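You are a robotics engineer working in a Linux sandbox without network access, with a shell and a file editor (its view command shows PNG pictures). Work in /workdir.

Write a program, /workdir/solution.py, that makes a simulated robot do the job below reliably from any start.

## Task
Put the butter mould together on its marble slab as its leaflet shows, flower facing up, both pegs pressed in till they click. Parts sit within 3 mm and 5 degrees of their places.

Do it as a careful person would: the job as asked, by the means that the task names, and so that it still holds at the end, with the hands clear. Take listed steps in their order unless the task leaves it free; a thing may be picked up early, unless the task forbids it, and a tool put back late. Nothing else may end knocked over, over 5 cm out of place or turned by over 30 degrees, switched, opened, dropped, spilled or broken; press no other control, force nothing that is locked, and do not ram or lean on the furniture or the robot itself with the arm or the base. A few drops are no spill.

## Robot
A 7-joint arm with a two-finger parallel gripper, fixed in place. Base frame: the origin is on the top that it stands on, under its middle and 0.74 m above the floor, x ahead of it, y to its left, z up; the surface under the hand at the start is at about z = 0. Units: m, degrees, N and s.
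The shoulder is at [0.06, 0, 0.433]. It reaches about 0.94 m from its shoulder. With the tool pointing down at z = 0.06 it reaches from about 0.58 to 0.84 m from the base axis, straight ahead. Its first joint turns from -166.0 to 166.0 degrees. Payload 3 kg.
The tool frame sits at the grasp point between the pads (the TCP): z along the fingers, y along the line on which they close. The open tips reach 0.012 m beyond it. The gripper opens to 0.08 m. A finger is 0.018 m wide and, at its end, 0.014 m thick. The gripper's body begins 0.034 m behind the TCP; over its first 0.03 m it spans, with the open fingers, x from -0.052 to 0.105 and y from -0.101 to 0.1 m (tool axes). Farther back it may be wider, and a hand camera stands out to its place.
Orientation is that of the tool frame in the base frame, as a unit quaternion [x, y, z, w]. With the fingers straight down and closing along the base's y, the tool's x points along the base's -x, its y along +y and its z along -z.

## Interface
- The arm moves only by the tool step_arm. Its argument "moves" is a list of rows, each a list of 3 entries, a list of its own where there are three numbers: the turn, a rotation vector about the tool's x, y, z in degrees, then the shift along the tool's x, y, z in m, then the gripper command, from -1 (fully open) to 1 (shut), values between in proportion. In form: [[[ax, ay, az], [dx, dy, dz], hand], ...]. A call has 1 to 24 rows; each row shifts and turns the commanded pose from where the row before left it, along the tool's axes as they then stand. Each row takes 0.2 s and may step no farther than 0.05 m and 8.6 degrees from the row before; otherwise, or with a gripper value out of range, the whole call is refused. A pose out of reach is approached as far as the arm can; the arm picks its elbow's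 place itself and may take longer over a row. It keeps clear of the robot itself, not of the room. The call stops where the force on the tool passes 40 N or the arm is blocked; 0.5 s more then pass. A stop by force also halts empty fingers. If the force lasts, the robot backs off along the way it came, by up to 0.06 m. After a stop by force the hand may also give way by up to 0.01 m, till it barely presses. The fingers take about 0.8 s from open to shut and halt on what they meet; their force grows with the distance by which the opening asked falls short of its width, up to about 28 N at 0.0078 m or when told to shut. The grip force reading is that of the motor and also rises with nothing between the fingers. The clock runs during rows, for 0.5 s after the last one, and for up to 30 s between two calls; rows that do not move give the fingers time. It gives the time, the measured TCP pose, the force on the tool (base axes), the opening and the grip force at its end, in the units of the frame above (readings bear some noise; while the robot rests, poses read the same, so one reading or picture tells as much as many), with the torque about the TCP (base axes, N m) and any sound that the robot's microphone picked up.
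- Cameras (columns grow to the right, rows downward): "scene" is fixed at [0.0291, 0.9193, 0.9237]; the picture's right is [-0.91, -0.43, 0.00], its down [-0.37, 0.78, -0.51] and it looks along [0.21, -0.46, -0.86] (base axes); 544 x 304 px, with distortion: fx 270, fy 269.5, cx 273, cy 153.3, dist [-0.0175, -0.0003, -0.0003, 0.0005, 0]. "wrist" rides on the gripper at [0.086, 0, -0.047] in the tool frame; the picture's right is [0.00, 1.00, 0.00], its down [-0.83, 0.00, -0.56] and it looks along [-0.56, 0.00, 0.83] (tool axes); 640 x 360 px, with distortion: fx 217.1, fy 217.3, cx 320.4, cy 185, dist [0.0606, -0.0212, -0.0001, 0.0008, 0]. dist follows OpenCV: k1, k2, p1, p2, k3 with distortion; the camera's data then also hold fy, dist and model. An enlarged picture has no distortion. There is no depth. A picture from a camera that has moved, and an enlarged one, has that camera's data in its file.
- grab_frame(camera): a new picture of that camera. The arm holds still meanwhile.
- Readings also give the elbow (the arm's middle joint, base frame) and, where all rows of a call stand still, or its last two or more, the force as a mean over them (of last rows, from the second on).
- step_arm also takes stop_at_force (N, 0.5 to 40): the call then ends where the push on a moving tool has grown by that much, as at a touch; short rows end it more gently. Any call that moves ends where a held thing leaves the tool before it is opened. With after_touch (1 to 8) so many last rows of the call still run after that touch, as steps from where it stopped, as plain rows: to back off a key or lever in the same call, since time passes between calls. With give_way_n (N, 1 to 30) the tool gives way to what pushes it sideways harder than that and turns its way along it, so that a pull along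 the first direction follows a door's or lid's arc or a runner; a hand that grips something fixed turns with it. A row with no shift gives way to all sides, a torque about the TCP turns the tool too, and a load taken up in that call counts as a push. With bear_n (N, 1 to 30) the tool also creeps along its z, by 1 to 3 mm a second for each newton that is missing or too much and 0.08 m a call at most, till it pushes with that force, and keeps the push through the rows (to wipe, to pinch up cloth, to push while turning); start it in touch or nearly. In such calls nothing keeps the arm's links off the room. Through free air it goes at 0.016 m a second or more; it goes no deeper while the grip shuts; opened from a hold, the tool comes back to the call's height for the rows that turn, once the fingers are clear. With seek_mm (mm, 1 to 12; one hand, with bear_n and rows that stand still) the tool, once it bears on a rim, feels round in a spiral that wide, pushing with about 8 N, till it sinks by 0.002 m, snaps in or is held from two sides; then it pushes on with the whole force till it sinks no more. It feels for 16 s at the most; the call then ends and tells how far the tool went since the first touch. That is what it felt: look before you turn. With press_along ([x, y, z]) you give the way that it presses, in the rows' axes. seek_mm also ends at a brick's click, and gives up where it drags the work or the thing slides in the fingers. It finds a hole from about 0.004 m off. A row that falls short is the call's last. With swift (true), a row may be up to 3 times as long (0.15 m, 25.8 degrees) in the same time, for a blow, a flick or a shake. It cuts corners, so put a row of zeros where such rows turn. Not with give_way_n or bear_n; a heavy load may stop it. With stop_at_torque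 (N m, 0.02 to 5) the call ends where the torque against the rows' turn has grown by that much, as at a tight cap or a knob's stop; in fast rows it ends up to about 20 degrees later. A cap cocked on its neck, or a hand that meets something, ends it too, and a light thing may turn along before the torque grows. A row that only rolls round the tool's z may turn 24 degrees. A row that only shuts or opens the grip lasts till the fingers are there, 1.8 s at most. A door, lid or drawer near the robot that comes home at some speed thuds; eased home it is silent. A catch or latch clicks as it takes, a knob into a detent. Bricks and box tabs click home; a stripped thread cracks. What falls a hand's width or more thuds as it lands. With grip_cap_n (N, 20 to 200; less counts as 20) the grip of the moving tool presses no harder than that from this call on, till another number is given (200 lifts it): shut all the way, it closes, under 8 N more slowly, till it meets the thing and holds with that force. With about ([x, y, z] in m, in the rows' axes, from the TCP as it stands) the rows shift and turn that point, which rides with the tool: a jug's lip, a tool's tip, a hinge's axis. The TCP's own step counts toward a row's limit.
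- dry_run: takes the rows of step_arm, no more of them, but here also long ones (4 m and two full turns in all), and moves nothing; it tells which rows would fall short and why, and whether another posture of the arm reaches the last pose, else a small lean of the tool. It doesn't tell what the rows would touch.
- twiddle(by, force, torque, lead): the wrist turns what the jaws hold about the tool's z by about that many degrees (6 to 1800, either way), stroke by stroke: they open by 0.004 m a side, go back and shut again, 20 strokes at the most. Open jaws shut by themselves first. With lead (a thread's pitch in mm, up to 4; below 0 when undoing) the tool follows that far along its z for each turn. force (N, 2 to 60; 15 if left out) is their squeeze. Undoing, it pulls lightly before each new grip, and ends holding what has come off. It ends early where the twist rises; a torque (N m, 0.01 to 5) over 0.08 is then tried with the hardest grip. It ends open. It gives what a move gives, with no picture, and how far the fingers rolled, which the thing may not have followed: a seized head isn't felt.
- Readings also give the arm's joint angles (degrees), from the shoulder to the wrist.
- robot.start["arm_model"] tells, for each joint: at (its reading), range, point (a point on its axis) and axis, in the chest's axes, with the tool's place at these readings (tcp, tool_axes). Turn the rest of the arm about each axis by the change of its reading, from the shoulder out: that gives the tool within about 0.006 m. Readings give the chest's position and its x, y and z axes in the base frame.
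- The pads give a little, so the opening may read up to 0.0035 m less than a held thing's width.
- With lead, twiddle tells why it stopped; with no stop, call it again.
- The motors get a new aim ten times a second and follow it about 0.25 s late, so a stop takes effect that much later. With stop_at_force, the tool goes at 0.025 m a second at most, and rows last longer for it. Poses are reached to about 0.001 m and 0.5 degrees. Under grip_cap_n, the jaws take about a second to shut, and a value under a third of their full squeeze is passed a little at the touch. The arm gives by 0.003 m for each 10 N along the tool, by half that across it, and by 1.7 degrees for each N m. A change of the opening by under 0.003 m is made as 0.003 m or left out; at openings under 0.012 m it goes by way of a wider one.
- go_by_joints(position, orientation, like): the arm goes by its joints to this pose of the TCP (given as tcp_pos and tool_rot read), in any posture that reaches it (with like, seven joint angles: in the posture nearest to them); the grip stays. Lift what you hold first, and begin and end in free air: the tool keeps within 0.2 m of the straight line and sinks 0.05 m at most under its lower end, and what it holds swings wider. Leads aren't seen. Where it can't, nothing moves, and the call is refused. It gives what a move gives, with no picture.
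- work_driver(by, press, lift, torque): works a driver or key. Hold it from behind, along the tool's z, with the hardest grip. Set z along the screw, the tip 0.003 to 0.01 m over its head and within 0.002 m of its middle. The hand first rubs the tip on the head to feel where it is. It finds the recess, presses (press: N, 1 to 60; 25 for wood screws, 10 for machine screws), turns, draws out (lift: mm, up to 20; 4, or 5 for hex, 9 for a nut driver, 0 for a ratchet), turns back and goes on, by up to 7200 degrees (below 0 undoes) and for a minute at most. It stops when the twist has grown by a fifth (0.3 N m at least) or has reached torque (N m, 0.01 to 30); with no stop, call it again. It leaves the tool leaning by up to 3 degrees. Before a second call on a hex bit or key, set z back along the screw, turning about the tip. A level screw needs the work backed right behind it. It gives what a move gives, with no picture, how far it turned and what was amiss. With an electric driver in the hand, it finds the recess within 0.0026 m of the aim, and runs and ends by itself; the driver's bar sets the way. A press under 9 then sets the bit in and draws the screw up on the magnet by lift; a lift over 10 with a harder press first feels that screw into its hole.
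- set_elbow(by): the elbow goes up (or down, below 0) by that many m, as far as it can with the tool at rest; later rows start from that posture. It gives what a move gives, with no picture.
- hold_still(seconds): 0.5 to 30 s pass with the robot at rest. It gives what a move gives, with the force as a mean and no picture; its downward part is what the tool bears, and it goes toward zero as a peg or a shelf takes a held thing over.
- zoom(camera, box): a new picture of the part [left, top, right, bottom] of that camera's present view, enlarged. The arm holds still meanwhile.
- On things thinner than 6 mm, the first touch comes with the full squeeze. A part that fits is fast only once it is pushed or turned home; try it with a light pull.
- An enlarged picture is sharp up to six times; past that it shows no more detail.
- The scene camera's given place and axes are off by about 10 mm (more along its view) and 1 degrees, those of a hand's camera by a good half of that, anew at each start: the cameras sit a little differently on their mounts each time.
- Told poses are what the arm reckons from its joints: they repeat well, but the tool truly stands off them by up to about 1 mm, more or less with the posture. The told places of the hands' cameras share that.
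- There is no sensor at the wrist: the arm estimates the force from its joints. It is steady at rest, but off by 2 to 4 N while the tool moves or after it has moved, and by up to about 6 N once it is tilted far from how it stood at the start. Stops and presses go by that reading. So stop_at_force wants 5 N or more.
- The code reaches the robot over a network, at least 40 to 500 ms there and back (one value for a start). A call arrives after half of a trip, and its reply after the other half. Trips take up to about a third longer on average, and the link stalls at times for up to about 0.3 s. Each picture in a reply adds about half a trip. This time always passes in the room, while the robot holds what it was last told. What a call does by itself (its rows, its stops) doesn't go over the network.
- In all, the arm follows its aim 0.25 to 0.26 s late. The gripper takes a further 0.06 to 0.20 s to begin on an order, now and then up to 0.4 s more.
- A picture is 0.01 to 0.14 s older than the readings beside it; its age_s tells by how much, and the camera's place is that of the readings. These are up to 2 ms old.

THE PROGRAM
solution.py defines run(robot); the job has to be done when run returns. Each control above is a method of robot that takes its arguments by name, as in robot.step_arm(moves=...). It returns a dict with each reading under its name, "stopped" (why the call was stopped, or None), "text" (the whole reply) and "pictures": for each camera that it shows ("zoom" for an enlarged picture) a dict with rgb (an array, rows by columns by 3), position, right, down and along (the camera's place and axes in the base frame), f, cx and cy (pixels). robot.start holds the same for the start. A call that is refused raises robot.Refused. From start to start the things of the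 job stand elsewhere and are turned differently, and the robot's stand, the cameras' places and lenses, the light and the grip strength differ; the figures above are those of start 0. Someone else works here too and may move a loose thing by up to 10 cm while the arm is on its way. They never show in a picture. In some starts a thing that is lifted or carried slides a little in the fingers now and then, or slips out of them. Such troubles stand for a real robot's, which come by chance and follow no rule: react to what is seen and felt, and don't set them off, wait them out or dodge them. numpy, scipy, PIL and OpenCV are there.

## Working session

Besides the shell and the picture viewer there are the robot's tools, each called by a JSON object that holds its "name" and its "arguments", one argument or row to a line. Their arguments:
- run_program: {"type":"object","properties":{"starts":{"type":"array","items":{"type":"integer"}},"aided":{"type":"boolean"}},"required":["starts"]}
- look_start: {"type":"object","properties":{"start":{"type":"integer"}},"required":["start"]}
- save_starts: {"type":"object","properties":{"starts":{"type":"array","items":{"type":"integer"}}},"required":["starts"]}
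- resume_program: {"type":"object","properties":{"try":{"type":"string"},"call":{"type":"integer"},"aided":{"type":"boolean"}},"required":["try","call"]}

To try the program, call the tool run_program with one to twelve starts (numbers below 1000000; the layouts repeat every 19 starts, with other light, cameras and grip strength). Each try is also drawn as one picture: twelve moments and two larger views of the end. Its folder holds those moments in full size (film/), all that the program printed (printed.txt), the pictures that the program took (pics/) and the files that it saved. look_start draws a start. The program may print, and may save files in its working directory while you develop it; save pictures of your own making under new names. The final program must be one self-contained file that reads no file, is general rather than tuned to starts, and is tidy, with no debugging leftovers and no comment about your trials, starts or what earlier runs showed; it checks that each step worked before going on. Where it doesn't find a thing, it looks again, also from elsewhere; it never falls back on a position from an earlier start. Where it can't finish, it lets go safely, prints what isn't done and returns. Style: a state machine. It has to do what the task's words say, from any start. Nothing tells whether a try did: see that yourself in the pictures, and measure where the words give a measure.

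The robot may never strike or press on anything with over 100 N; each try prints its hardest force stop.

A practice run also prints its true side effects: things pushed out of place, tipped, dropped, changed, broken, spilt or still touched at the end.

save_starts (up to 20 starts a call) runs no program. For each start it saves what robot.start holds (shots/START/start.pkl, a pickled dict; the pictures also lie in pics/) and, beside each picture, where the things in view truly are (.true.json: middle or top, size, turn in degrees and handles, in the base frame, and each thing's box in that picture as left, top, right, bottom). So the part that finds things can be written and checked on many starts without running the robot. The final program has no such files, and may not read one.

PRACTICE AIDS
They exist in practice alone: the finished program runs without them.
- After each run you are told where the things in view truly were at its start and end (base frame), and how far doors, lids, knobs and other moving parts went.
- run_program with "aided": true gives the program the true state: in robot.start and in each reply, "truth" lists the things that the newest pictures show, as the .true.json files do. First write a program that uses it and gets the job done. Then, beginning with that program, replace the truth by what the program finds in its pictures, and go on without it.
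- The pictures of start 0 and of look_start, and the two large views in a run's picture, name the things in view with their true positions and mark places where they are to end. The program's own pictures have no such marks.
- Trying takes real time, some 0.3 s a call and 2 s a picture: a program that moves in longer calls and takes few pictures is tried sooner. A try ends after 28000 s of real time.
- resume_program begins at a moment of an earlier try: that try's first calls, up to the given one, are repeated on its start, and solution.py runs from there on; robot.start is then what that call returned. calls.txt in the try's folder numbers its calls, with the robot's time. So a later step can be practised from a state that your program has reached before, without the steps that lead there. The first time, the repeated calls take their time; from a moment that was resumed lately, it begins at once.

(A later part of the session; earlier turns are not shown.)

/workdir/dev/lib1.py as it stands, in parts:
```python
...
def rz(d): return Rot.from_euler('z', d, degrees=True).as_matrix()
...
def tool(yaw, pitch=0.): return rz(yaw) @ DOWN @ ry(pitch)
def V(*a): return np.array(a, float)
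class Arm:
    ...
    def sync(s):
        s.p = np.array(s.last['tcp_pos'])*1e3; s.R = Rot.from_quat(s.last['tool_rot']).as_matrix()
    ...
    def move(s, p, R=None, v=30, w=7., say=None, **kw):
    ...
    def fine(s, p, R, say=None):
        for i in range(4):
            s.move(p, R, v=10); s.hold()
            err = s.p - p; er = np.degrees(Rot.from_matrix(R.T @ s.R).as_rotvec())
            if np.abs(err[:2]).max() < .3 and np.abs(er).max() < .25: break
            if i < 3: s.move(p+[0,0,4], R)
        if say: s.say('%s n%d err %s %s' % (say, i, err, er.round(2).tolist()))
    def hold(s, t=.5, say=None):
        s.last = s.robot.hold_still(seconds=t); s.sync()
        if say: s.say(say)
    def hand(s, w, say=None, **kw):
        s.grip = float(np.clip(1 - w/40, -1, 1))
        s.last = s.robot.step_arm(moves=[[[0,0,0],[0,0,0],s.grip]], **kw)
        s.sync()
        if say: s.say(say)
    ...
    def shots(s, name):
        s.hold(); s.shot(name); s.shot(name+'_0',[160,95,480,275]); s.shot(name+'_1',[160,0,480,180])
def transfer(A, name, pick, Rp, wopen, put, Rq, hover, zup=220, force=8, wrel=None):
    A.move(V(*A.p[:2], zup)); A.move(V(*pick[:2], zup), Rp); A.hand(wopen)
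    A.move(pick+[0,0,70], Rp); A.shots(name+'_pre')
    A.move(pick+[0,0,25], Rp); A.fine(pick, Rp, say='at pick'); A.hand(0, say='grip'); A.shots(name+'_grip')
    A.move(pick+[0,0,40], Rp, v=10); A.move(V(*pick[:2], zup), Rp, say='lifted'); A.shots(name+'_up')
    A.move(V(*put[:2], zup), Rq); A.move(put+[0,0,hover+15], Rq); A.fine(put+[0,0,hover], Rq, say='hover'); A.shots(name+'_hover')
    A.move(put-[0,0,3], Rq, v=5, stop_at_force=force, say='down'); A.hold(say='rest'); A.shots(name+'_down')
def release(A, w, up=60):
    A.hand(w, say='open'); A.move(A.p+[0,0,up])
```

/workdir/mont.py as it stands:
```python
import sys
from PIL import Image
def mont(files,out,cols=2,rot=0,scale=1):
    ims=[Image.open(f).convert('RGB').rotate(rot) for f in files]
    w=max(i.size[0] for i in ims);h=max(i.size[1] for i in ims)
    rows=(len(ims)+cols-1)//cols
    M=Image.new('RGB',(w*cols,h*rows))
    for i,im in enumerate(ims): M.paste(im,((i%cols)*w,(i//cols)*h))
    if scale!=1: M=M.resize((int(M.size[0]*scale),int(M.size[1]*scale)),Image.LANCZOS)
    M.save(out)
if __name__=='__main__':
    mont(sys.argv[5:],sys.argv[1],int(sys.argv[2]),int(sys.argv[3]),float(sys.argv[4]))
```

{"name": "resume_program", "arguments": {
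  "try": "runs/008_start6",
  "call": 110,
  "aided": true
}}

```text
start 6: the program ran to its end; ended at 230 s after 144 calls; force stops 0; side effects: none; picture: runs/010_start6/film.png
truly, at the start (base frame, m): grooved marble slab middle [0.31, 0.48, 0.012], turned -90.0 degrees; long mould board middle [0.31, 0.738, 0.047], turned -90.0 degrees; short mould board middle [0.25, 0.793, 0.043], turned -90.0 degrees; walnut yoke middle [0.28, 0.18, 0.022], turned -90.0 degrees; long mould board middle [0.37, 0.737, 0.047], turned 90.0 degrees; short mould board middle [0.249, 0.683, 0.043], turned -90.0 degrees; walnut yoke middle [0.28, 0.13, 0.022], turned -90.0 degrees; carved flower print middle [0.26, 0.277, 0.015], turned -90.0 degrees; butter plunger middle [0.355, 0.277, 0.054], turned -90.0 degrees; boxwood peg middle [0.37, 0.18, 0.06], turned 180.0 degrees; boxwood peg middle [0.37, 0.13, 0.06], turned 180.0 degrees; teal swim shorts middle [0.545, 0.029, 0.031], its own corners (two of the hem, then the upper outer ends) [[0.502, 0.061, 0.001], [0.532, -0.051, 0.001], [0.578, -0.013, 0.004], [0.599, 0.022, 0.001]], the middle of its top edge [0.655, 0.006, 0.02], 24% lying open; mould parts board middle [0.31, 0.225, 0.017], turned -90.0 degrees; butter mould leaflet middle [0.538, 0.496, 0.133], turned -85.0 degrees
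truly, at the end (base frame, m): grooved marble slab middle [0.31, 0.48, 0.012], turned -90.0 degrees; long mould board middle [0.276, 0.48, 0.055], turned -90.0 degrees; short mould board middle [0.31, 0.42, 0.059], turned 180.0 degrees; walnut yoke middle [0.28, 0.18, 0.022], turned -90.0 degrees; long mould board middle [0.344, 0.48, 0.055], turned 90.0 degrees; short mould board middle [0.31, 0.54, 0.059], turned 180.0 degrees; walnut yoke middle [0.28, 0.13, 0.022], turned -90.0 degrees; carved flower print middle [0.31, 0.48, 0.027], turned -90.0 degrees; butter plunger middle [0.355, 0.277, 0.054], turned -90.0 degrees; boxwood peg middle [0.37, 0.18, 0.06], turned 180.0 degrees; butter mould leaflet middle [0.538, 0.496, 0.133], turned -85.0 degrees; mould parts board middle [0.31, 0.225, 0.017], turned -90.0 degrees; mould board rack middle [0.31, 0.737, 0.009], turned -90.0 degrees
at pick n1 err [-0.2  0.1 -0.5] [-0.22, -0.17, -0.13] [369.1 707.7  73.5] F [-0.5, -0.1, 0.3] T [-0.09, -0.03, -0.07] w 40.0 0.0  
grip [369.1 707.7  73.5] F [-0.4, -1.0, 0.8] T [-0.06, -0.01, -0.07] w 11.8 34.5  
lifted err [-0.2  1.   0.2] [0.1 0.2 0.2] [369.1 708.6 220.2] F [0.3, 0.9, -3.3] T [-0.15, 0.04, 0.08] w 11.8 33.8  
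hover n0 err [-0.2 -0.1 -0.4] [-0.14, 0.14, 0.18] [343.7 449.9 105.6] F [2.3, 0.1, -3.2] T [-0.05, 0.19, 0.03] w 11.8 34.4  
down err [ 0.3 -0.1  2.1] [ 0.  -0.3  0.1] [344.2 449.9  81.1] F [0.0, 0.9, 0.8] T [-0.33, 0.1, -0.06] w 11.8 33.9 stopped in row 6: the force on the tool  
rest [344.2 449.9  81.1] F [0.5, 0.3, -1.0] T [-0.05, 0.07, -0.03] w 11.8 33.5  
open [344.1 450.   81.3] F [0.4, 0.0, -1.3] T [-0.04, 0.13, -0.06] w 30.0 0.1  
at pick n0 err [0.2 0.  0.4] [-0.16, 0.0, -0.08] [249.3 683.5  66.4] F [-1.4, -0.3, -1.9] T [-0.2, -0.23, -0.02] w 40.0 0.0  
grip [249.3 683.5  66.4] F [-0.1, -0.4, -2.2] T [-0.12, -0.15, -0.03] w 10.0 34.2  
lifted err [ 0.3 -0.6 -1.1] [-0.2  0.1  0. ] [249.4 682.9 218.9] F [0.9, -0.7, -0.9] T [0.01, 0.14, -0.12] w 10.0 34.1  
hover n2 err [0.1 0.3 0.2] [-0.11, 0.11, -0.23] [310.1 540.3 158.2] F [-0.4, 0.3, -2.3] T [-0.01, -0.05, -0.04] w 10.0 34.0  
down err [0.  0.3 3.2] [-0.1  0.1 -0.2] [310.  540.3  82.2] F [0.9, 0.2, 0.5] T [-0.13, 0.11, -0.04] w 10.0 33.6 stopped in row 16: the force on the tool 
rest [310.1 540.4  82.2] F [0.8, 0.1, 0.3] T [-0.14, 0.1, -0.04] w 10.0 34.1  
open [310.1 540.3  82.1] F [0.8, -0.2, 0.0] T [-0.04, 0.07, -0.08] w 30.0 0.2  
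at pick n0 err [ 0.3 -0.2 -1.2] [0.18, 0.02, -0.02] [250.2 793.2  64.8] F [1.0, 0.0, -1.6] T [-0.11, 0.19, 0.04] w 40.0 0.0  
grip [250.2 793.2  64.6] F [0.9, -0.1, -1.6] T [-0.1, 0.19, 0.05] w 10.0 34.4  
lifted err [ 0.4  0.2 -0.1] [ 0.3  0.1 -0. ] [250.3 793.6 219.9] F [0.1, 0.5, -1.7] T [0.04, 0.03, -0.05] w 10.0 33.8  
hover n3 err [ 0.3 -0.1  0.6] [0.02, 0.17, 0.11] [310.3 419.9 158.6] F [0.9, -0.3, -1.8] T [-0.09, -0.03, -0.02] w 10.0 34.2  
down err [0.5 0.4 1.8] [ 0.2 -0.1 -0. ] [310.5 420.4  80.8] F [0.0, -1.1, 2.0] T [-0.17, 0.18, 0.02] w 10.0 33.9 stopped in row 16: the force on the tool 
rest [310.5 420.4  80.8] F [0.4, 0.0, -0.7] T [-0.08, 0.08, -0.02] w 10.0 34.3  
open [310.5 420.4  80.8] F [0.6, 0.2, -0.7] T [-0.08, 0.08, -0.03] w 30.0 0.0
```

```bash
cd /workdir; tail -3 runs/010_start6/calls.txt; cd dev; cat > e7.py <<'E'
def run(robot):
    A = Arm(robot)
    A.move(V(*A.p[:2],250)); A.move(V(300,300,250), tool(0))
    transfer(A, 'yoke1', V(280,180,41), tool(0), 40, V(310,480-82,105), tool(0), 34)
    release(A, 30); A.shots('yoke1_done')
    transfer(A, 'yoke2', V(280,130,41), tool(0), 40, V(310,480+82,105), tool(0), 34)
    release(A, 30); A.shots('yoke2_done')
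    transfer(A, 'peg1', V(370,180,100), tool(0), 40, V(310,480-82,108), tool(0), 92, zup=260)
    A.move(A.p-[0,0,8], tool(0), v=2, stop_at_force=35, say='press'); print(A.last['text']); A.hold(say='rest')
    release(A, 36); A.shots('peg1_done')
    transfer(A, 'peg2', V(370,130,100), tool(0), 40, V(310,480+82,108), tool(0), 92, zup=260)
    for i in range(12): A.move(A.p-[0,0,1.5], tool(0), v=2, say='press')
    A.hold(say='rest')
    release(A, 36); A.shots('peg2_done')
    transfer(A, 'plunger', V(355,277,88), tool(90), 50, V(310,480,114), tool(90), 68, zup=260)
    release(A, 40); A.shots('plunger_done')
E
cat lib1.py e7.py > ../solution.py
```

```text
252 229.2 s grab_frame
253 229.5 s zoom
254 229.8 s zoom
```

{"name": "resume_program", "arguments": {
  "try": "runs/010_start6",
  "call": 251,
  "aided": true
}}

```text
start 6: the program ran to its end; ended at 484 s after 297 calls; force stops 0; side effects: none; picture: runs/011_start6/film.png
truly, at the start (base frame, m): grooved marble slab middle [0.31, 0.48, 0.012], turned -90.0 degrees; long mould board middle [0.31, 0.738, 0.047], turned -90.0 degrees; short mould board middle [0.25, 0.793, 0.043], turned -90.0 degrees; walnut yoke middle [0.28, 0.18, 0.022], turned -90.0 degrees; long mould board middle [0.37, 0.737, 0.047], turned 90.0 degrees; short mould board middle [0.249, 0.683, 0.043], turned -90.0 degrees; walnut yoke middle [0.28, 0.13, 0.022], turned -90.0 degrees; carved flower print middle [0.26, 0.277, 0.015], turned -90.0 degrees; butter plunger middle [0.355, 0.277, 0.054], turned -90.0 degrees; boxwood peg middle [0.37, 0.18, 0.06], turned 180.0 degrees; boxwood peg middle [0.37, 0.13, 0.06], turned 180.0 degrees; teal swim shorts middle [0.545, 0.029, 0.031], its own corners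 (two of the hem, then the upper outer ends) [[0.502, 0.061, 0.001], [0.532, -0.051, 0.001], [0.578, -0.013, 0.004], [0.599, 0.022, 0.001]], the middle of its top edge [0.655, 0.006, 0.02], 24% lying open; mould parts board middle [0.31, 0.225, 0.017], turned -90.0 degrees; butter mould leaflet middle [0.538, 0.496, 0.133], turned -85.0 degrees
truly, at the end (base frame, m): grooved marble slab middle [0.31, 0.48, 0.012], turned -90.0 degrees; long mould board middle [0.276, 0.48, 0.055], turned -90.0 degrees; short mould board middle [0.25, 0.793, 0.043], turned -90.0 degrees; walnut yoke middle [0.28, 0.18, 0.022], turned -90.0 degrees; long mould board middle [0.344, 0.48, 0.055], turned 90.0 degrees; short mould board middle [0.311, 0.54, 0.059], turned 180.0 degrees; walnut yoke middle [0.28, 0.13, 0.022], turned -90.0 degrees; carved flower print middle [0.31, 0.48, 0.027], turned -90.0 degrees; butter plunger middle [0.311, 0.48, 0.14], turned -85.0 degrees; boxwood peg middle [0.31, 0.398, 0.109], turned 180.0 degrees; boxwood peg middle [0.31, 0.562, 0.074], turned 178.0 degrees; butter mould leaflet middle [0.538, 0.496, 0.133], turned -85.0 degrees; mould board rack middle [0.31, 0.738, 0.009], turned -90.0 degrees; mould parts board middle [0.31, 0.225, 0.017], turned -90.0 degrees
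] w 18.1 34.0  
press err [ 0.4 -0.2  1.5] [-0.1  0.2 -0.1] [310.9 562.5 122.3] F [0.8, -0.6, 1.3] T [-0.22, 0.07, 0.03] w 18.1 34.3  
press err [-0.4 -0.1  1.5] [-0.2  0.  -0.1] [310.5 562.4 122.3] F [-0.8, -1.1, 4.2] T [-0.32, 0.17, 0.03] w 18.1 33.7  
press err [0.1 0.5 1.4] [ 0.1  0.1 -0.1] [310.6 562.9 122.2] F [-1.1, -1.1, 7.6] T [-0.37, 0.18, 0.02] w 18.1 34.1  
press err [ 0.1 -0.2  0.6] [ 0.2  0.1 -0.1] [310.7 562.7 121.3] F [-1.7, -2.1, 8.8] T [-0.32, 0.11, 0.01] w 18.1 34.2  
press err [-0.1  0.  -0.7] [-0.1 -0.1  0.3] [310.6 562.7 119.1] F [-1.0, -2.0, 7.9] T [-0.35, 0.21, -0.03] w 18.1 33.8  
press err [0.  0.  0.4] [ 0.1 -0.1 -0.2] [310.6 562.7 118. ] F [-0.7, -1.6, 9.0] T [-0.29, 0.19, -0.02] w 18.1 34.0  
press err [0.  0.1 0.1] [ 0.1 -0.1 -0.2] [310.6 562.8 116.6] F [-0.3, -1.7, 9.2] T [-0.26, 0.15, 0.01] w 18.1 33.6  
press err [-0.2 -0.1 -0.3] [-0.2 -0.3  0.2] [310.4 562.7 114.8] F [-0.2, -1.7, 8.2] T [-0.33, 0.19, 0.01] w 18.1 33.9  
press err [ 0.6 -0.1  0.3] [-0.3  0.2  0.3] [311.  562.6 113.6] F [-0.4, -1.9, 7.9] T [-0.26, 0.11, 0.01] w 18.1 33.5  
press err [-0.1  0.   0.1] [-0.2  0.1 -0.2] [310.9 562.6 112.2] F [-0.7, -0.5, 8.2] T [-0.15, 0.04, -0.03] w 18.1 33.4  
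press err [-0.4  0.5  0.3] [ 0.3 -0.2 -0.2] [310.5 563.1 111. ] F [-0.3, -1.5, 8.1] T [0.01, 0.11, -0.07] w 18.1 34.2  
press err [ 0.3 -0.3  1. ] [-0.1  0.2  0.3] [310.8 562.8 110.5] F [-2.1, -2.4, 11.0] T [-0.11, -0.08, -0.05] w 18.1 34.1  
rest [310.8 562.8 110.5] F [-2.1, -2.2, 10.8] T [-0.09, -0.1, -0.03] w 18.1 34.2  
open [311.  562.8 110.3] F [-1.1, 0.2, -1.2] T [-0.06, -0.03, -0.06] w 35.9 0.0  
None err [-1.3 -0.1 -5.3] [0. 0. 0.] [309.7 562.7 165. ] F [-1.0, 0.5, -1.3] T [0.0, -0.06, 0.05] w 35.9 0.1  
at pick n3 err [ 0.5 -0.2 -0.1] [0.41, 0.24, 0.32] [355.5 276.8  87.9] F [-0.5, 2.4, -0.3] T [-0.3, -0.05, -0.07] w 50.0 0.0  
grip [355.5 276.7  87.8] F [-0.6, 2.3, -0.2] T [-0.3, -0.03, -0.07] w 24.8 33.7  
lifted err [ 0.7 -1.3  0.8] [-0.2 -0.2  0.1] [355.7 275.7 260.8] F [-1.0, 0.9, -2.2] T [-0.09, 0.0, -0.14] w 24.8 34.1  
hover n3 err [1.  0.  0.5] [-0.16, -0.32, 0.08] [311.  480.  182.5] F [1.0, 1.4, -2.0] T [-0.27, 0.13, -0.1] w 24.4 34.2  
down err [ 0.7  0.4 64.3] [-0.2 -0.3  0.1] [310.7 480.4 175.3] F [0.9, 1.8, 0.0] T [-0.27, 0.11, -0.16] w 24.4 34.3 stopped in row 3: the force on the tool  
rest [310.8 480.3 175.3] F [0.9, 2.3, -0.6] T [-0.25, 0.13, -0.14] w 24.4 33.6  
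open [310.7 480.3 175.2] F [0.6, 1.3, -0.5] T [-0.22, 0.03, -0.09] w 40.3 0.0
```

```bash
cd /workdir; cut -c1-200 runs/011_start6/printed.txt | head -60; cd runs/011_start6; python3 ../../mont.py /tmp/a.png 3 0 1 yoke1_{grip,hover,done}.png peg1_{grip,up,hover,down,done}.png peg2_down.png plunger_{grip,hover,done}.png
```

```text
None err [ 0.2  0.2 63.9] [ 0.2  0.1 -0.1] [280.2 180.2 174.9] F [-0.6, 0.3, 0.0] T [-0.05, 0.04, 0.04] w 40.0 0.0  {'out of reach, approached as far as the arm can': "row 2 (row 2: the arm would meet
None err [ -0.1   0.  108.9] [ 0.2  0.1 -0.1] [279.9 180.  174.9] F [-0.5, 0.2, -0.1] T [-0.05, 0.05, 0.05] w 40.0 0.0  {'out of reach, approached as far as the arm can': "row 1 (row 1: the arm would 
None err [ -0.1   0.  133.9] [ 0.2  0.1 -0.1] [279.9 180.  174.9] F [-0.5, 0.3, -0.2] T [-0.05, 0.06, 0.04] w 40.0 0.1  {'out of reach, approached as far as the arm can': 'row 1 (row 1: joint 4 at its
at pick n0 err [ -0.1   0.  133.9] [0.23, 0.11, -0.11] [279.9 180.  174.9] F [-0.6, 0.3, -0.1] T [-0.05, 0.06, 0.05] w 40.0 0.1  
grip [279.9 180.  174.8] F [-0.6, 0.2, 0.0] T [-0.04, 0.05, 0.05] w 0.0 26.5  
None err [-0.1  0.  93.8] [ 0.2  0.1 -0.1] [279.9 180.  174.8] F [-0.4, 0.1, -0.1] T [-0.04, 0.07, 0.04] w 0.0 26.4  {'out of reach, approached as far as the arm can': "row 1 (row 1: the arm would mee
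lifted err [ 0.  -0.3  0.6] [ 0.1  0.  -0.1] [280.  179.7 220.6] F [-0.9, 0.3, -1.2] T [-0.09, -0.05, -0.05] w 0.0 26.6  
hover n3 err [ 0.3  0.1 -0.2] [0.0, 0.34, 0.23] [310.3 398.1 138.8] F [0.4, -0.1, 0.5] T [-0.09, 0.05, -0.02] w 0.0 26.7  
down err [ 0.1 -0.3 -0.1] [ 0.2  0.  -0.1] [310.1 397.7 101.9] F [-0.6, 0.7, 0.7] T [-0.19, -0.12, -0.1] w 0.0 27.1  
rest [310.1 397.7 102. ] F [-0.5, 0.6, 0.7] T [-0.17, -0.11, -0.1] w 0.0 26.6  
open [310.1 397.7 102. ] F [-0.5, 0.8, 0.8] T [-0.19, -0.11, -0.1] w 30.0 0.0  
None err [ 4.  36.3 -0.3] [ 0.1 -0.1 -0.2] [284.  166.3 219.7] F [0.7, 1.4, -1.1] T [-0.17, 0.17, -0.15] w 30.0 0.0  {'out of reach, approached as far as the arm can': "row 8 (row 8: the arm would mee
None err [  4.1  36.6 108.7] [ 0.1 -0.1 -0.1] [284.1 166.6 219.7] F [0.9, 1.5, -0.9] T [-0.17, 0.2, -0.16] w 40.0 0.1  {'out of reach, approached as far as the arm can': "row 1 (row 1: the arm would m
None err [  4.1  36.6 153.7] [ 0.1 -0.1 -0.1] [284.1 166.6 219.7] F [0.8, 1.5, -1.0] T [-0.18, 0.18, -0.16] w 40.0 0.1  {'out of reach, approached as far as the arm can': "row 1 (row 1: the arm would 
None err [  4.1  36.6 178.7] [ 0.1 -0.1 -0.1] [284.1 166.6 219.7] F [0.8, 1.6, -1.0] T [-0.18, 0.18, -0.15] w 40.0 0.1  {'out of reach, approached as far as the arm can': "row 1 (row 1: the arm would 
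None err [  4.1  36.6 174.7] [ 0.1 -0.1 -0.1] [284.1 166.6 219.7] F [0.9, 1.6, -1.1] T [-0.18, 0.2, -0.15] w 40.0 0.1  {'out of reach, approached as far as the arm can': "row 1 (row 1: the arm would m
None err [  4.1  36.6 178.7] [ 0.1 -0.1 -0.1] [284.1 166.6 219.7] F [0.9, 1.6, -1.0] T [-0.18, 0.18, -0.15] w 40.0 0.1  {'out of reach, approached as far as the arm can': "row 1 (row 1: the arm would 
None err [  4.1  36.6 174.7] [ 0.1 -0.1 -0.1] [284.1 166.6 219.7] F [0.9, 1.6, -1.1] T [-0.18, 0.19, -0.15] w 40.0 0.1  {'out of reach, approached as far as the arm can': "row 1 (row 1: the arm would 
None err [  4.1  36.6 178.7] [ 0.1 -0.1 -0.1] [284.1 166.6 219.7] F [0.9, 1.7, -1.0] T [-0.19, 0.19, -0.15] w 40.0 0.1  {'out of reach, approached as far as the arm can': "row 1 (row 1: the arm would 
None err [  4.1  36.6 174.7] [ 0.1 -0.1 -0.1] [284.1 166.6 219.7] F [0.8, 1.6, -1.1] T [-0.18, 0.18, -0.15] w 40.0 0.1  {'out of reach, approached as far as the arm can': "row 1 (row 1: the arm would 
None err [  4.1  36.6 178.7] [ 0.1 -0.1 -0.1] [284.1 166.6 219.7] F [0.8, 1.6, -1.0] T [-0.19, 0.19, -0.15] w 40.0 0.1  {'out of reach, approached as far as the arm can': "row 1 (row 1: the arm would 
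at pick n3 err [  4.1  36.6 178.7] [0.11, -0.11, -0.11] [284.1 166.6 219.7] F [0.8, 1.6, -1.0] T [-0.18, 0.18, -0.15] w 40.0 0.1  
grip [284.1 166.6 219.7] F [0.8, 1.5, -1.1] T [-0.18, 0.18, -0.16] w 0.0 26.9  
None err [  4.1  36.6 138.7] [ 0.1 -0.1 -0.1] [284.1 166.6 219.7] F [0.8, 1.6, -1.1] T [-0.18, 0.18, -0.16] w 0.0 26.4  {'out of reach, approached as far as the arm can': "row 1 (row 1: the arm would 
lifted err [ 4.1 36.6 -0.3] [ 0.1 -0.1 -0.1] [284.1 166.6 219.7] F [0.8, 1.6, -1.1] T [-0.19, 0.17, -0.15] w 0.0 26.2  {'out of reach, approached as far as the arm can': "row 1 (row 1: the arm would m
None err [ -4.1 -98.9  -0.2] [-0.1 -0.1  0.2] [305.9 463.1 219.8] F [0.1, 0.1, -2.0] T [-0.02, 0.1, -0.05] w 0.0 26.5  {'out of reach, approached as far as the arm can': 'row 11 (row 11: joint 1 at it
None err [ -4.1 -98.5  65.5] [-0.1  0.1  0.3] [305.9 463.5 219.5] F [0.7, 0.2, -1.6] T [-0.1, 0.15, -0.07] w 0.0 26.1  {'out of reach, approached as far as the arm can': 'row 1 (row 1: joint 1 at its 
None err [ -3.9 -98.4  79.4] [-0.1  0.   0.3] [306.1 463.6 218.4] F [0.7, -0.8, -1.2] T [-0.03, 0.11, -0.04] w 0.0 25.9  {'out of reach, approached as far as the arm can': 'row 1 (row 1: joint 1 at it
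None err [ -3.9 -98.4  75.4] [-0.1  0.   0.3] [306.1 463.6 218.4] F [0.8, -0.7, -1.1] T [-0.03, 0.12, -0.05] w 0.0 26.8  {'out of reach, approached as far as the arm can': 'row 1 (row 1: joint 1 at it
None err [ -2.8 -97.9  78.2] [-0.1  0.1  0.8] [307.2 464.1 217.2] F [0.6, 0.3, -1.2] T [-0.2, 0.12, 0.04] w 0.0 26.3  {'out of reach, approached as far as the arm can': 'row 1 (row 1: joint 1 at its e
None err [ -2.7 -98.   74.4] [-0.1  0.   0.9] [307.3 464.  217.4] F [0.3, 0.1, -1.2] T [-0.15, 0.1, 0.03] w 0.0 26.5  {'out of reach, approached as far as the arm can': 'row 1 (row 1: joint 1 at its e
None err [ -2.7 -98.   78.4] [-0.1  0.   0.8] [307.3 464.  217.4] F [0.4, 0.0, -1.2] T [-0.14, 0.11, 0.04] w 0.0 26.3  {'out of reach, approached as far as the arm can': 'row 1 (row 1: joint 1 at its 
None err [ -2.7 -98.   74.4] [-0.1  0.   0.9] [307.3 464.  217.4] F [0.4, 0.1, -1.1] T [-0.14, 0.1, 0.03] w 0.0 26.5  {'out of reach, approached as far as the arm can': 'row 1 (row 1: joint 1 at its e
None err [ -1.2 -97.6  77.5] [-0.1  0.   0.8] [308.8 464.4 216.5] F [-0.1, -0.2, -1.1] T [-0.12, 0.04, -0.07] w 0.0 26.7  {'out of reach, approached as far as the arm can': 'row 1 (row 1: joint 1 at i
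hover n3 err [ -1.3 -97.6  77.6] [-0.11, 0.0, 0.8] [308.7 464.4 216.6] F [-0.1, -0.1, -1.1] T [-0.13, 0.04, -0.08] w 0.0 26.4  
down err [ -0.5 -96.4 110.7] [-0.3  0.2  1.3] [309.5 465.6 212.7] F [-0.6, -0.9, 0.0] T [-0.05, -0.05, 0.04] w 0.0 26.3  {'out of reach, approached as far as the arm can': 'row 1 (row 1: joint 1, 2 at
rest [309.4 465.5 212.5] F [-0.4, -0.7, 0.0] T [-0.06, -0.04, 0.04] w 0.0 26.5  
open [309.4 465.5 212.5] F [-0.5, -0.7, 0.0] T [-0.07, -0.04, 0.04] w 30.0 0.0  
at pick n3 err [ 0.2 -0.6  0.1] [0.0, -0.23, -0.23] [370.2 179.4 100.1] F [0.2, 0.5, -0.4] T [-0.07, -0.04, -0.21] w 40.0 0.1  
grip [370.3 179.5 100. ] F [-0.9, 0.0, -0.8] T [-0.03, -0.1, -0.24] w 18.1 33.5  
lifted err [-0.8  0.   0.7] [ 0.  -0.1 -0.2] [369.2 180.  260.7] F [-0.3, 0.4, -1.7] T [0.02, 0.08, -0.1] w 18.1 34.2  
hover n3 err [ 0.5 -0.5  0.3] [0.34, 0.57, 0.34] [310.5 397.5 200.3] F [-1.3, 0.4, -1.1] T [-0.09, -0.17, 0.01] w 18.1 33.6  
down err [-0.1 -0.3 42.7] [0.  0.  0.3] [309.9 397.7 147.7] F [-0.8, 0.4, 1.0] T [0.07, -0.03, -0.09] w 18.1 34.1 stopped in row 13: the force on the tool 
rest [310.  397.7 147.8] F [-0.9, 0.3, 0.3] T [0.05, -0.01, -0.1] w 18.1 34.4  
press err [-0.1  0.3  5.5] [ 0.  -0.1 -0.2] [309.9 398.  145.3] F [-1.0, -1.6, 14.9] T [-0.1, -0.1, 0.0] w 18.1 33.7  
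t: 369.0
tcp_pos: [0.3099, 0.398, 0.1453]
tool_rot: [-0.002, 1.0, 0.0, 0.001]
force: [-1.0, -1.6, 14.9]
torque: [-0.1, -0.1, 0.0]
gripper_width: 0.0181
grip_force: 33.7
joint angles: [155.5, -79.6, -104.2, 134.4, -92.4, 72.7, 108.8]
elbow: [0.379, -0.0571, 0.4701]
joints allow a turn about the tool's z of: [10.0, -310.0]
chest position: [-0.0002, -0.0, 0.4329]
chest axes: [[1.0, 0.0, 0.0002], [0.0, 1.0, 0.0002], [-0.0002, -0.0002, 1.0]]
rest [310.  398.  145.3] F [-0.9, -1.5, 14.8] T [-0.08, -0.09, 0.01] w 18.1 34.2  
open [310.  398.  146.3] F [-1.1, 0.4, -0.5] T [0.08, -0.12, -0.03] w 35.9 0.1  
None err [-0.6 -1.  -6.3] [0. 0. 0.] [309.4 397.  200. ] F [-0.5, 1.4, -1.2] T [-0.19, -0.01, -0.08] w 35.9 0.0  
```

View /tmp/a.png

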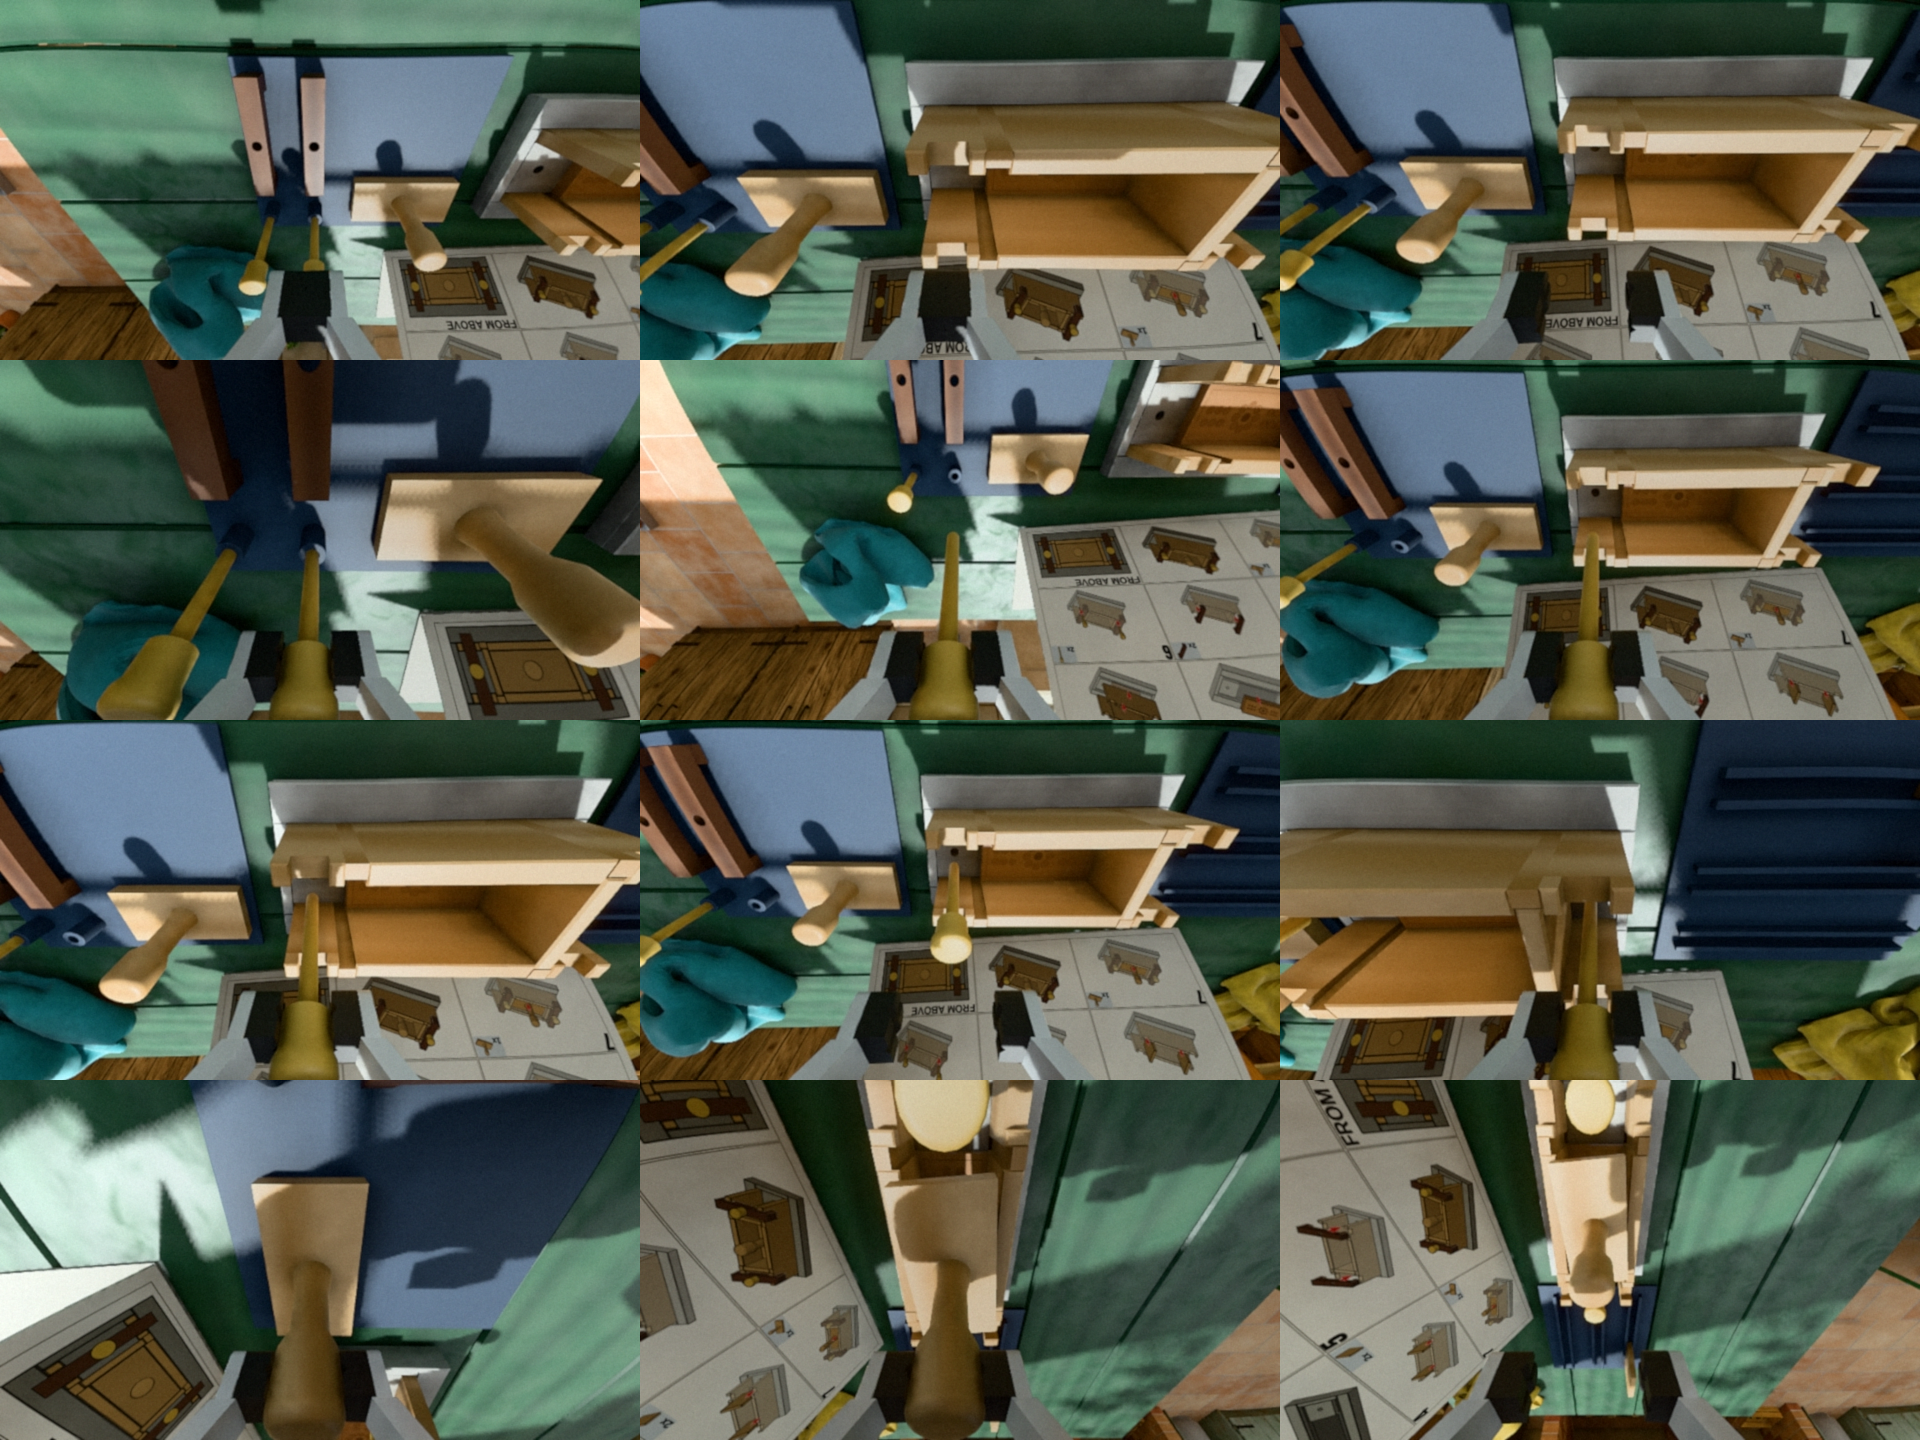

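```bash
cd /workdir; cut -c1-200 runs/011_start6/printed.txt | sed -n '61,72p'; ls runs/011_start6/film; cd runs/011_start6; python3 ../../mont.py /tmp/a.png 3 0 1 peg1_{down,done}_0.png peg1_up_0.png peg2_{hover,done}.png peg2_done_0.png
```

```text
at pick n0 err [0.1 0.2 0. ] [0.0, 0.11, -0.23] [370.1 130.2 100. ] F [0.3, 2.0, 0.3] T [-0.28, 0.03, -0.15] w 40.0 0.0  
grip [370.1 130.2 100. ] F [0.2, 1.9, 0.2] T [-0.27, 0.02, -0.16] w 18.1 33.6  
lifted err [-1.   0.2  0. ] [ 0.  -0.2  0.2] [369.  130.2 260. ] F [-0.5, 1.2, -2.5] T [-0.21, -0.03, -0.09] w 18.1 34.2  
hover n2 err [ 0.2  0.2 -0.2] [0.11, -0.11, 0.23] [310.2 562.2 199.8] F [0.2, 0.8, -0.3] T [-0.02, -0.02, -0.08] w 18.1 33.9  
down err [ 0.4  0.6 17.3] [ 0.  -0.2  0.2] [310.4 562.6 122.3] F [-0.4, 0.4, -2.1] T [-0.03, 0.08, 0.02] w 18.1 34.0 stopped in row 17: the force on the tool 
rest [310.5 562.7 122.3] F [-0.2, 0.3, -2.5] T [-0.02, 0.08, 0.01] w 18.1 34.0  
press err [ 0.4 -0.2  1.5] [-0.1  0.2 -0.1] [310.9 562.5 122.3] F [0.8, -0.6, 1.3] T [-0.22, 0.07, 0.03] w 18.1 34.3  
press err [-0.4 -0.1  1.5] [-0.2  0.  -0.1] [310.5 562.4 122.3] F [-0.8, -1.1, 4.2] T [-0.32, 0.17, 0.03] w 18.1 33.7  
press err [0.1 0.5 1.4] [ 0.1  0.1 -0.1] [310.6 562.9 122.2] F [-1.1, -1.1, 7.6] T [-0.37, 0.18, 0.02] w 18.1 34.1  
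press err [ 0.1 -0.2  0.6] [ 0.2  0.1 -0.1] [310.7 562.7 121.3] F [-1.7, -2.1, 8.8] T [-0.32, 0.11, 0.01] w 18.1 34.2  
press err [-0.1  0.  -0.7] [-0.1 -0.1  0.3] [310.6 562.7 119.1] F [-1.0, -2.0, 7.9] T [-0.35, 0.21, -0.03] w 18.1 33.8  
press err [0.  0.  0.4] [ 0.1 -0.1 -0.2] [310.6 562.7 118. ] F [-0.7, -1.6, 9.0] T [-0.29, 0.19, -0.02] w 18.1 34.0  
00_98s.png
01_118s.png
02_132s.png
03_155s.png
04_184s.png
05_215s.png
06_239s.png
07_280s.png
08_331s.png
09_389s.png
10_431s.png
11_484s.png
```

View /tmp/a.png

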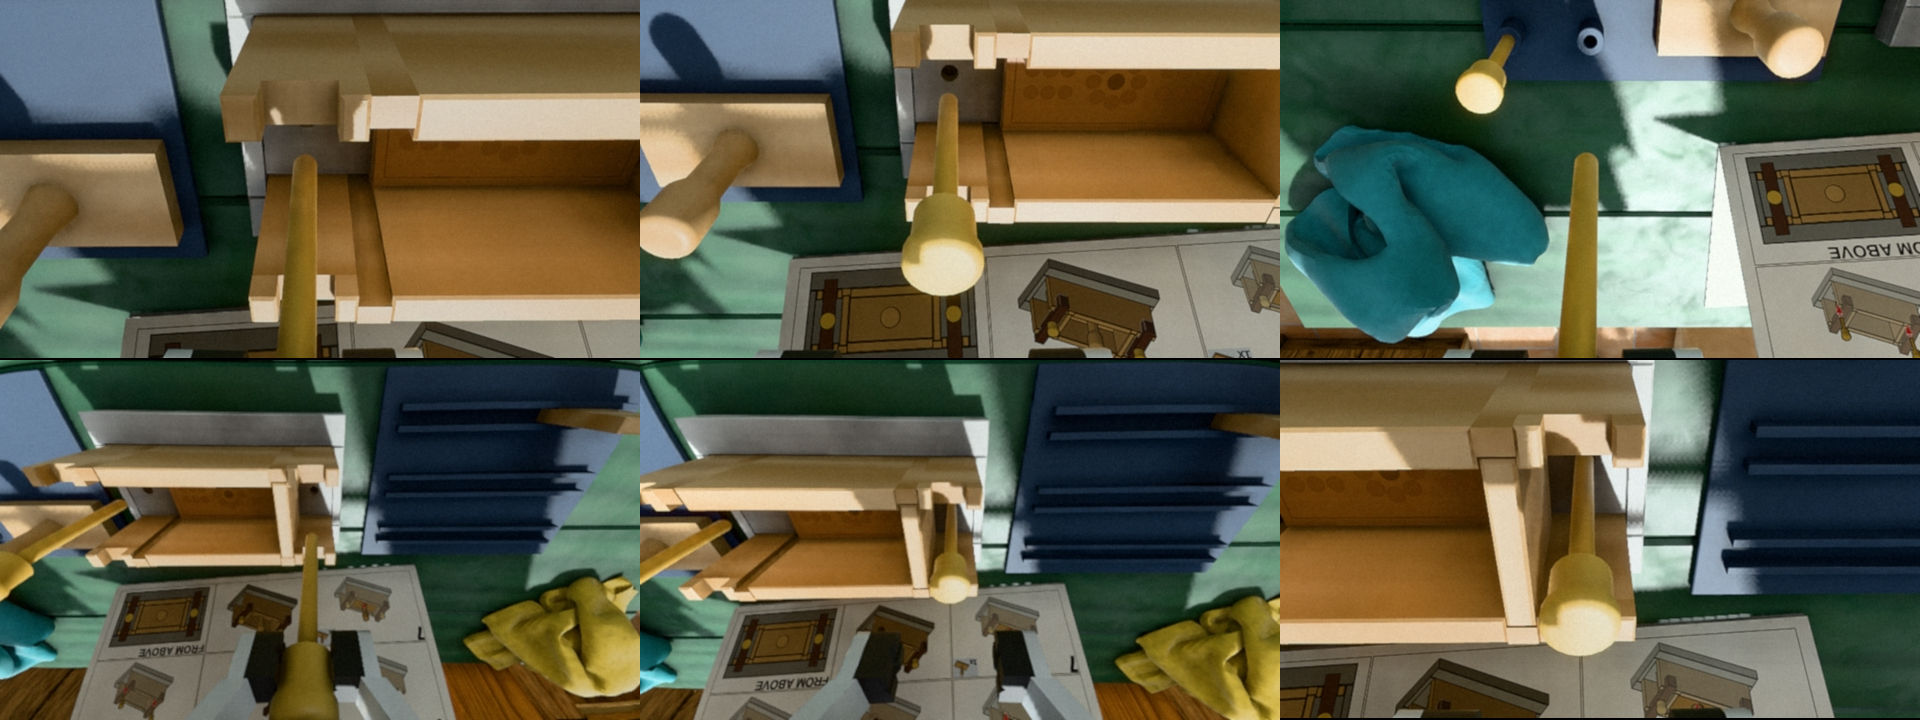

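View /workdir/runs/011_start6/film.png

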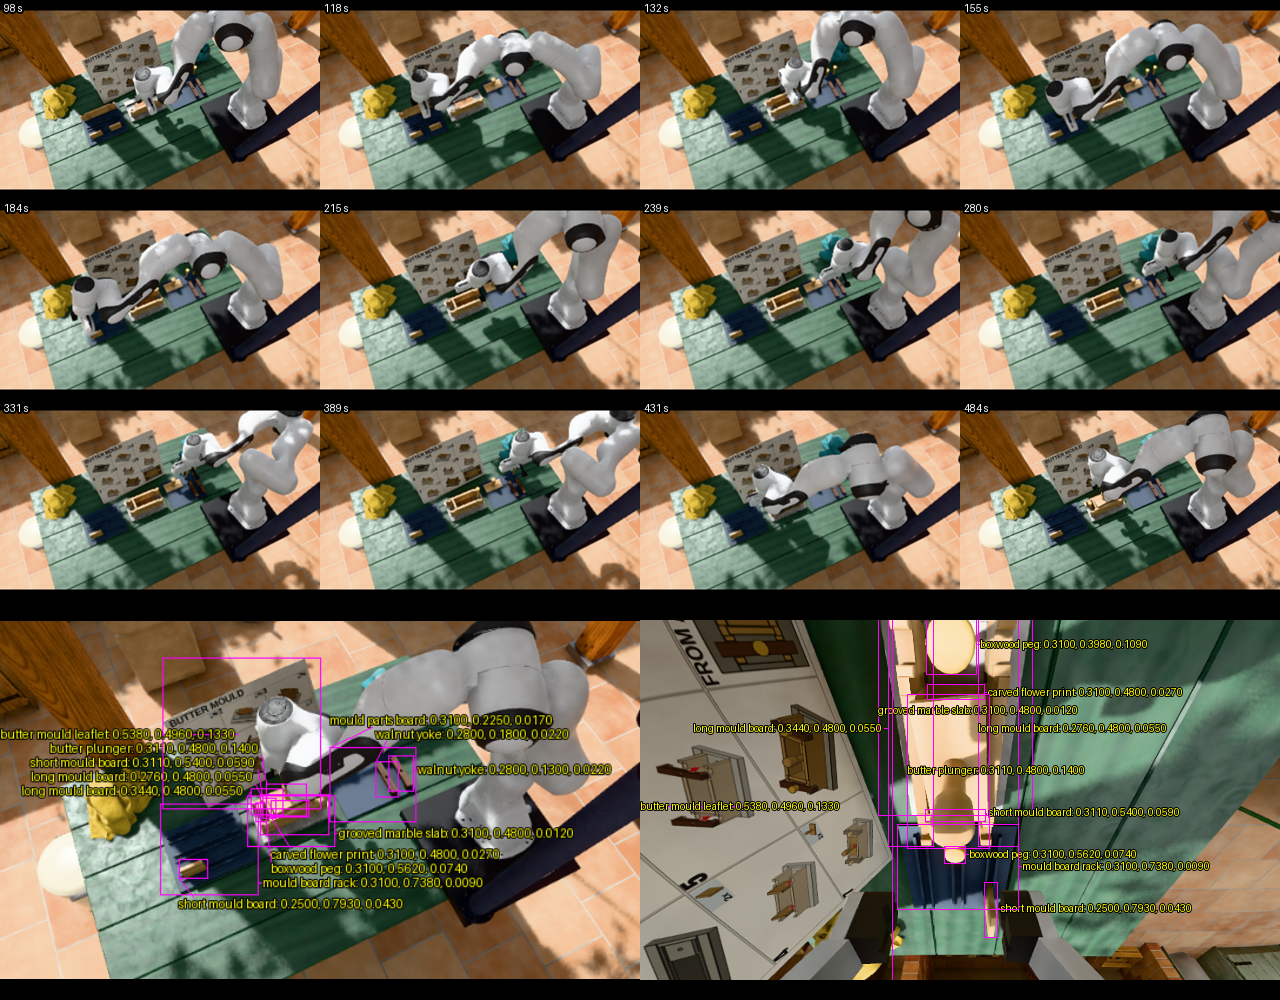

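```bash
cd /workdir/dev; cat > e8.py <<'E'
def tr(A, name, pick, Rp, wopen, put, Rq, hover, zup=220, force=8, pics=False, off=(0,0,0)):
    A.move(V(*A.p[:2], zup)); A.move(V(*pick[:2], zup), Rp); A.hand(wopen)
    q0=A.last['joint angles']; A.last=A.robot.set_elbow(by=0.3); A.sync(); print(name,q0,A.last['joint angles'],A.p)
    A.move(pick+[0,0,25], Rp); A.move(pick, Rp); A.hand(0, say='grip')
    if pics: A.shots(name+'_grip')
    A.move(pick+[0,0,40], Rp, v=10); A.move(V(*pick[:2], zup), Rp)
    if A.last['gripper_width']<.004: raise SystemExit('lost')
    put=put+[off[0],off[1],0]; Rq=rz(off[2])@Rq
    A.move(V(*put[:2], zup), Rq); A.move(put+[0,0,hover+15], Rq); A.fine(put+[0,0,hover], Rq)
    if pics: A.shots(name+'_hover')
    A.move(put-[0,0,3], Rq, v=5, stop_at_force=force, say='down')
    if pics: A.shots(name+'_down')
def run(robot):
    A = Arm(robot)
    A.move(V(*A.p[:2], 330)); A.move(V(380,200,300), tool(90))
    tr(A, 'print', V(260,237,25.5), tool(90), 72, V(310,440,37.5), tool(90), 10); release(A, 66)
    tr(A, 'long1', V(309.5,738,74), tool(89.6), 40, V(310-33.9,480,82), tool(90), 24); release(A, 30)
    tr(A, 'long2', V(369.3,737.6-30,74), tool(89.6,-12), 40, V(310+33.9,450,82), tool(90,-12), 24); release(A, 30)
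    tr(A, 'short1', V(249.1,683.5,66), tool(89.6), 40, V(310,540,82), tool(0), 76); release(A, 30)
    tr(A, 'short2', V(249.9,793.4,66), tool(89.6,-18), 40, V(310,420,82), tool(0,-18), 76); release(A, 30)
    A.move(V(330,400,220),tool(90))
    tr(A, 'yoke1', V(280,180,41), tool(179), 40, V(310,480-82,105), tool(179), 34, pics=True,zup=180); release(A, 30); A.shots('yoke1_done')
    tr(A, 'yoke2', V(280,130,41), tool(179), 40, V(310,480+82,105), tool(179), 34, pics=True,zup=180); release(A, 30); A.shots('yoke2_done')
    tr(A, 'peg1', V(370,180,100), tool(179), 40, V(310,480-82,108), tool(179), 92, zup=240, pics=True)
    for i in range(14): A.move(A.p-[0,0,2], tool(179), v=2, say='press')
    release(A, 36); A.shots('peg1_done')
    tr(A, 'peg2', V(370,130,100), tool(179), 40, V(310,480+82,108), tool(179), 92, zup=240, pics=True)
    for i in range(14): A.move(A.p-[0,0,2], tool(179), v=2, say='press')
    release(A, 36); A.shots('peg2_done')
E
sed -i 's/tool(179)/tool(180)/g' e8.py
cat lib1.py e8.py > ../solution.py
```

```text
(no output)
```

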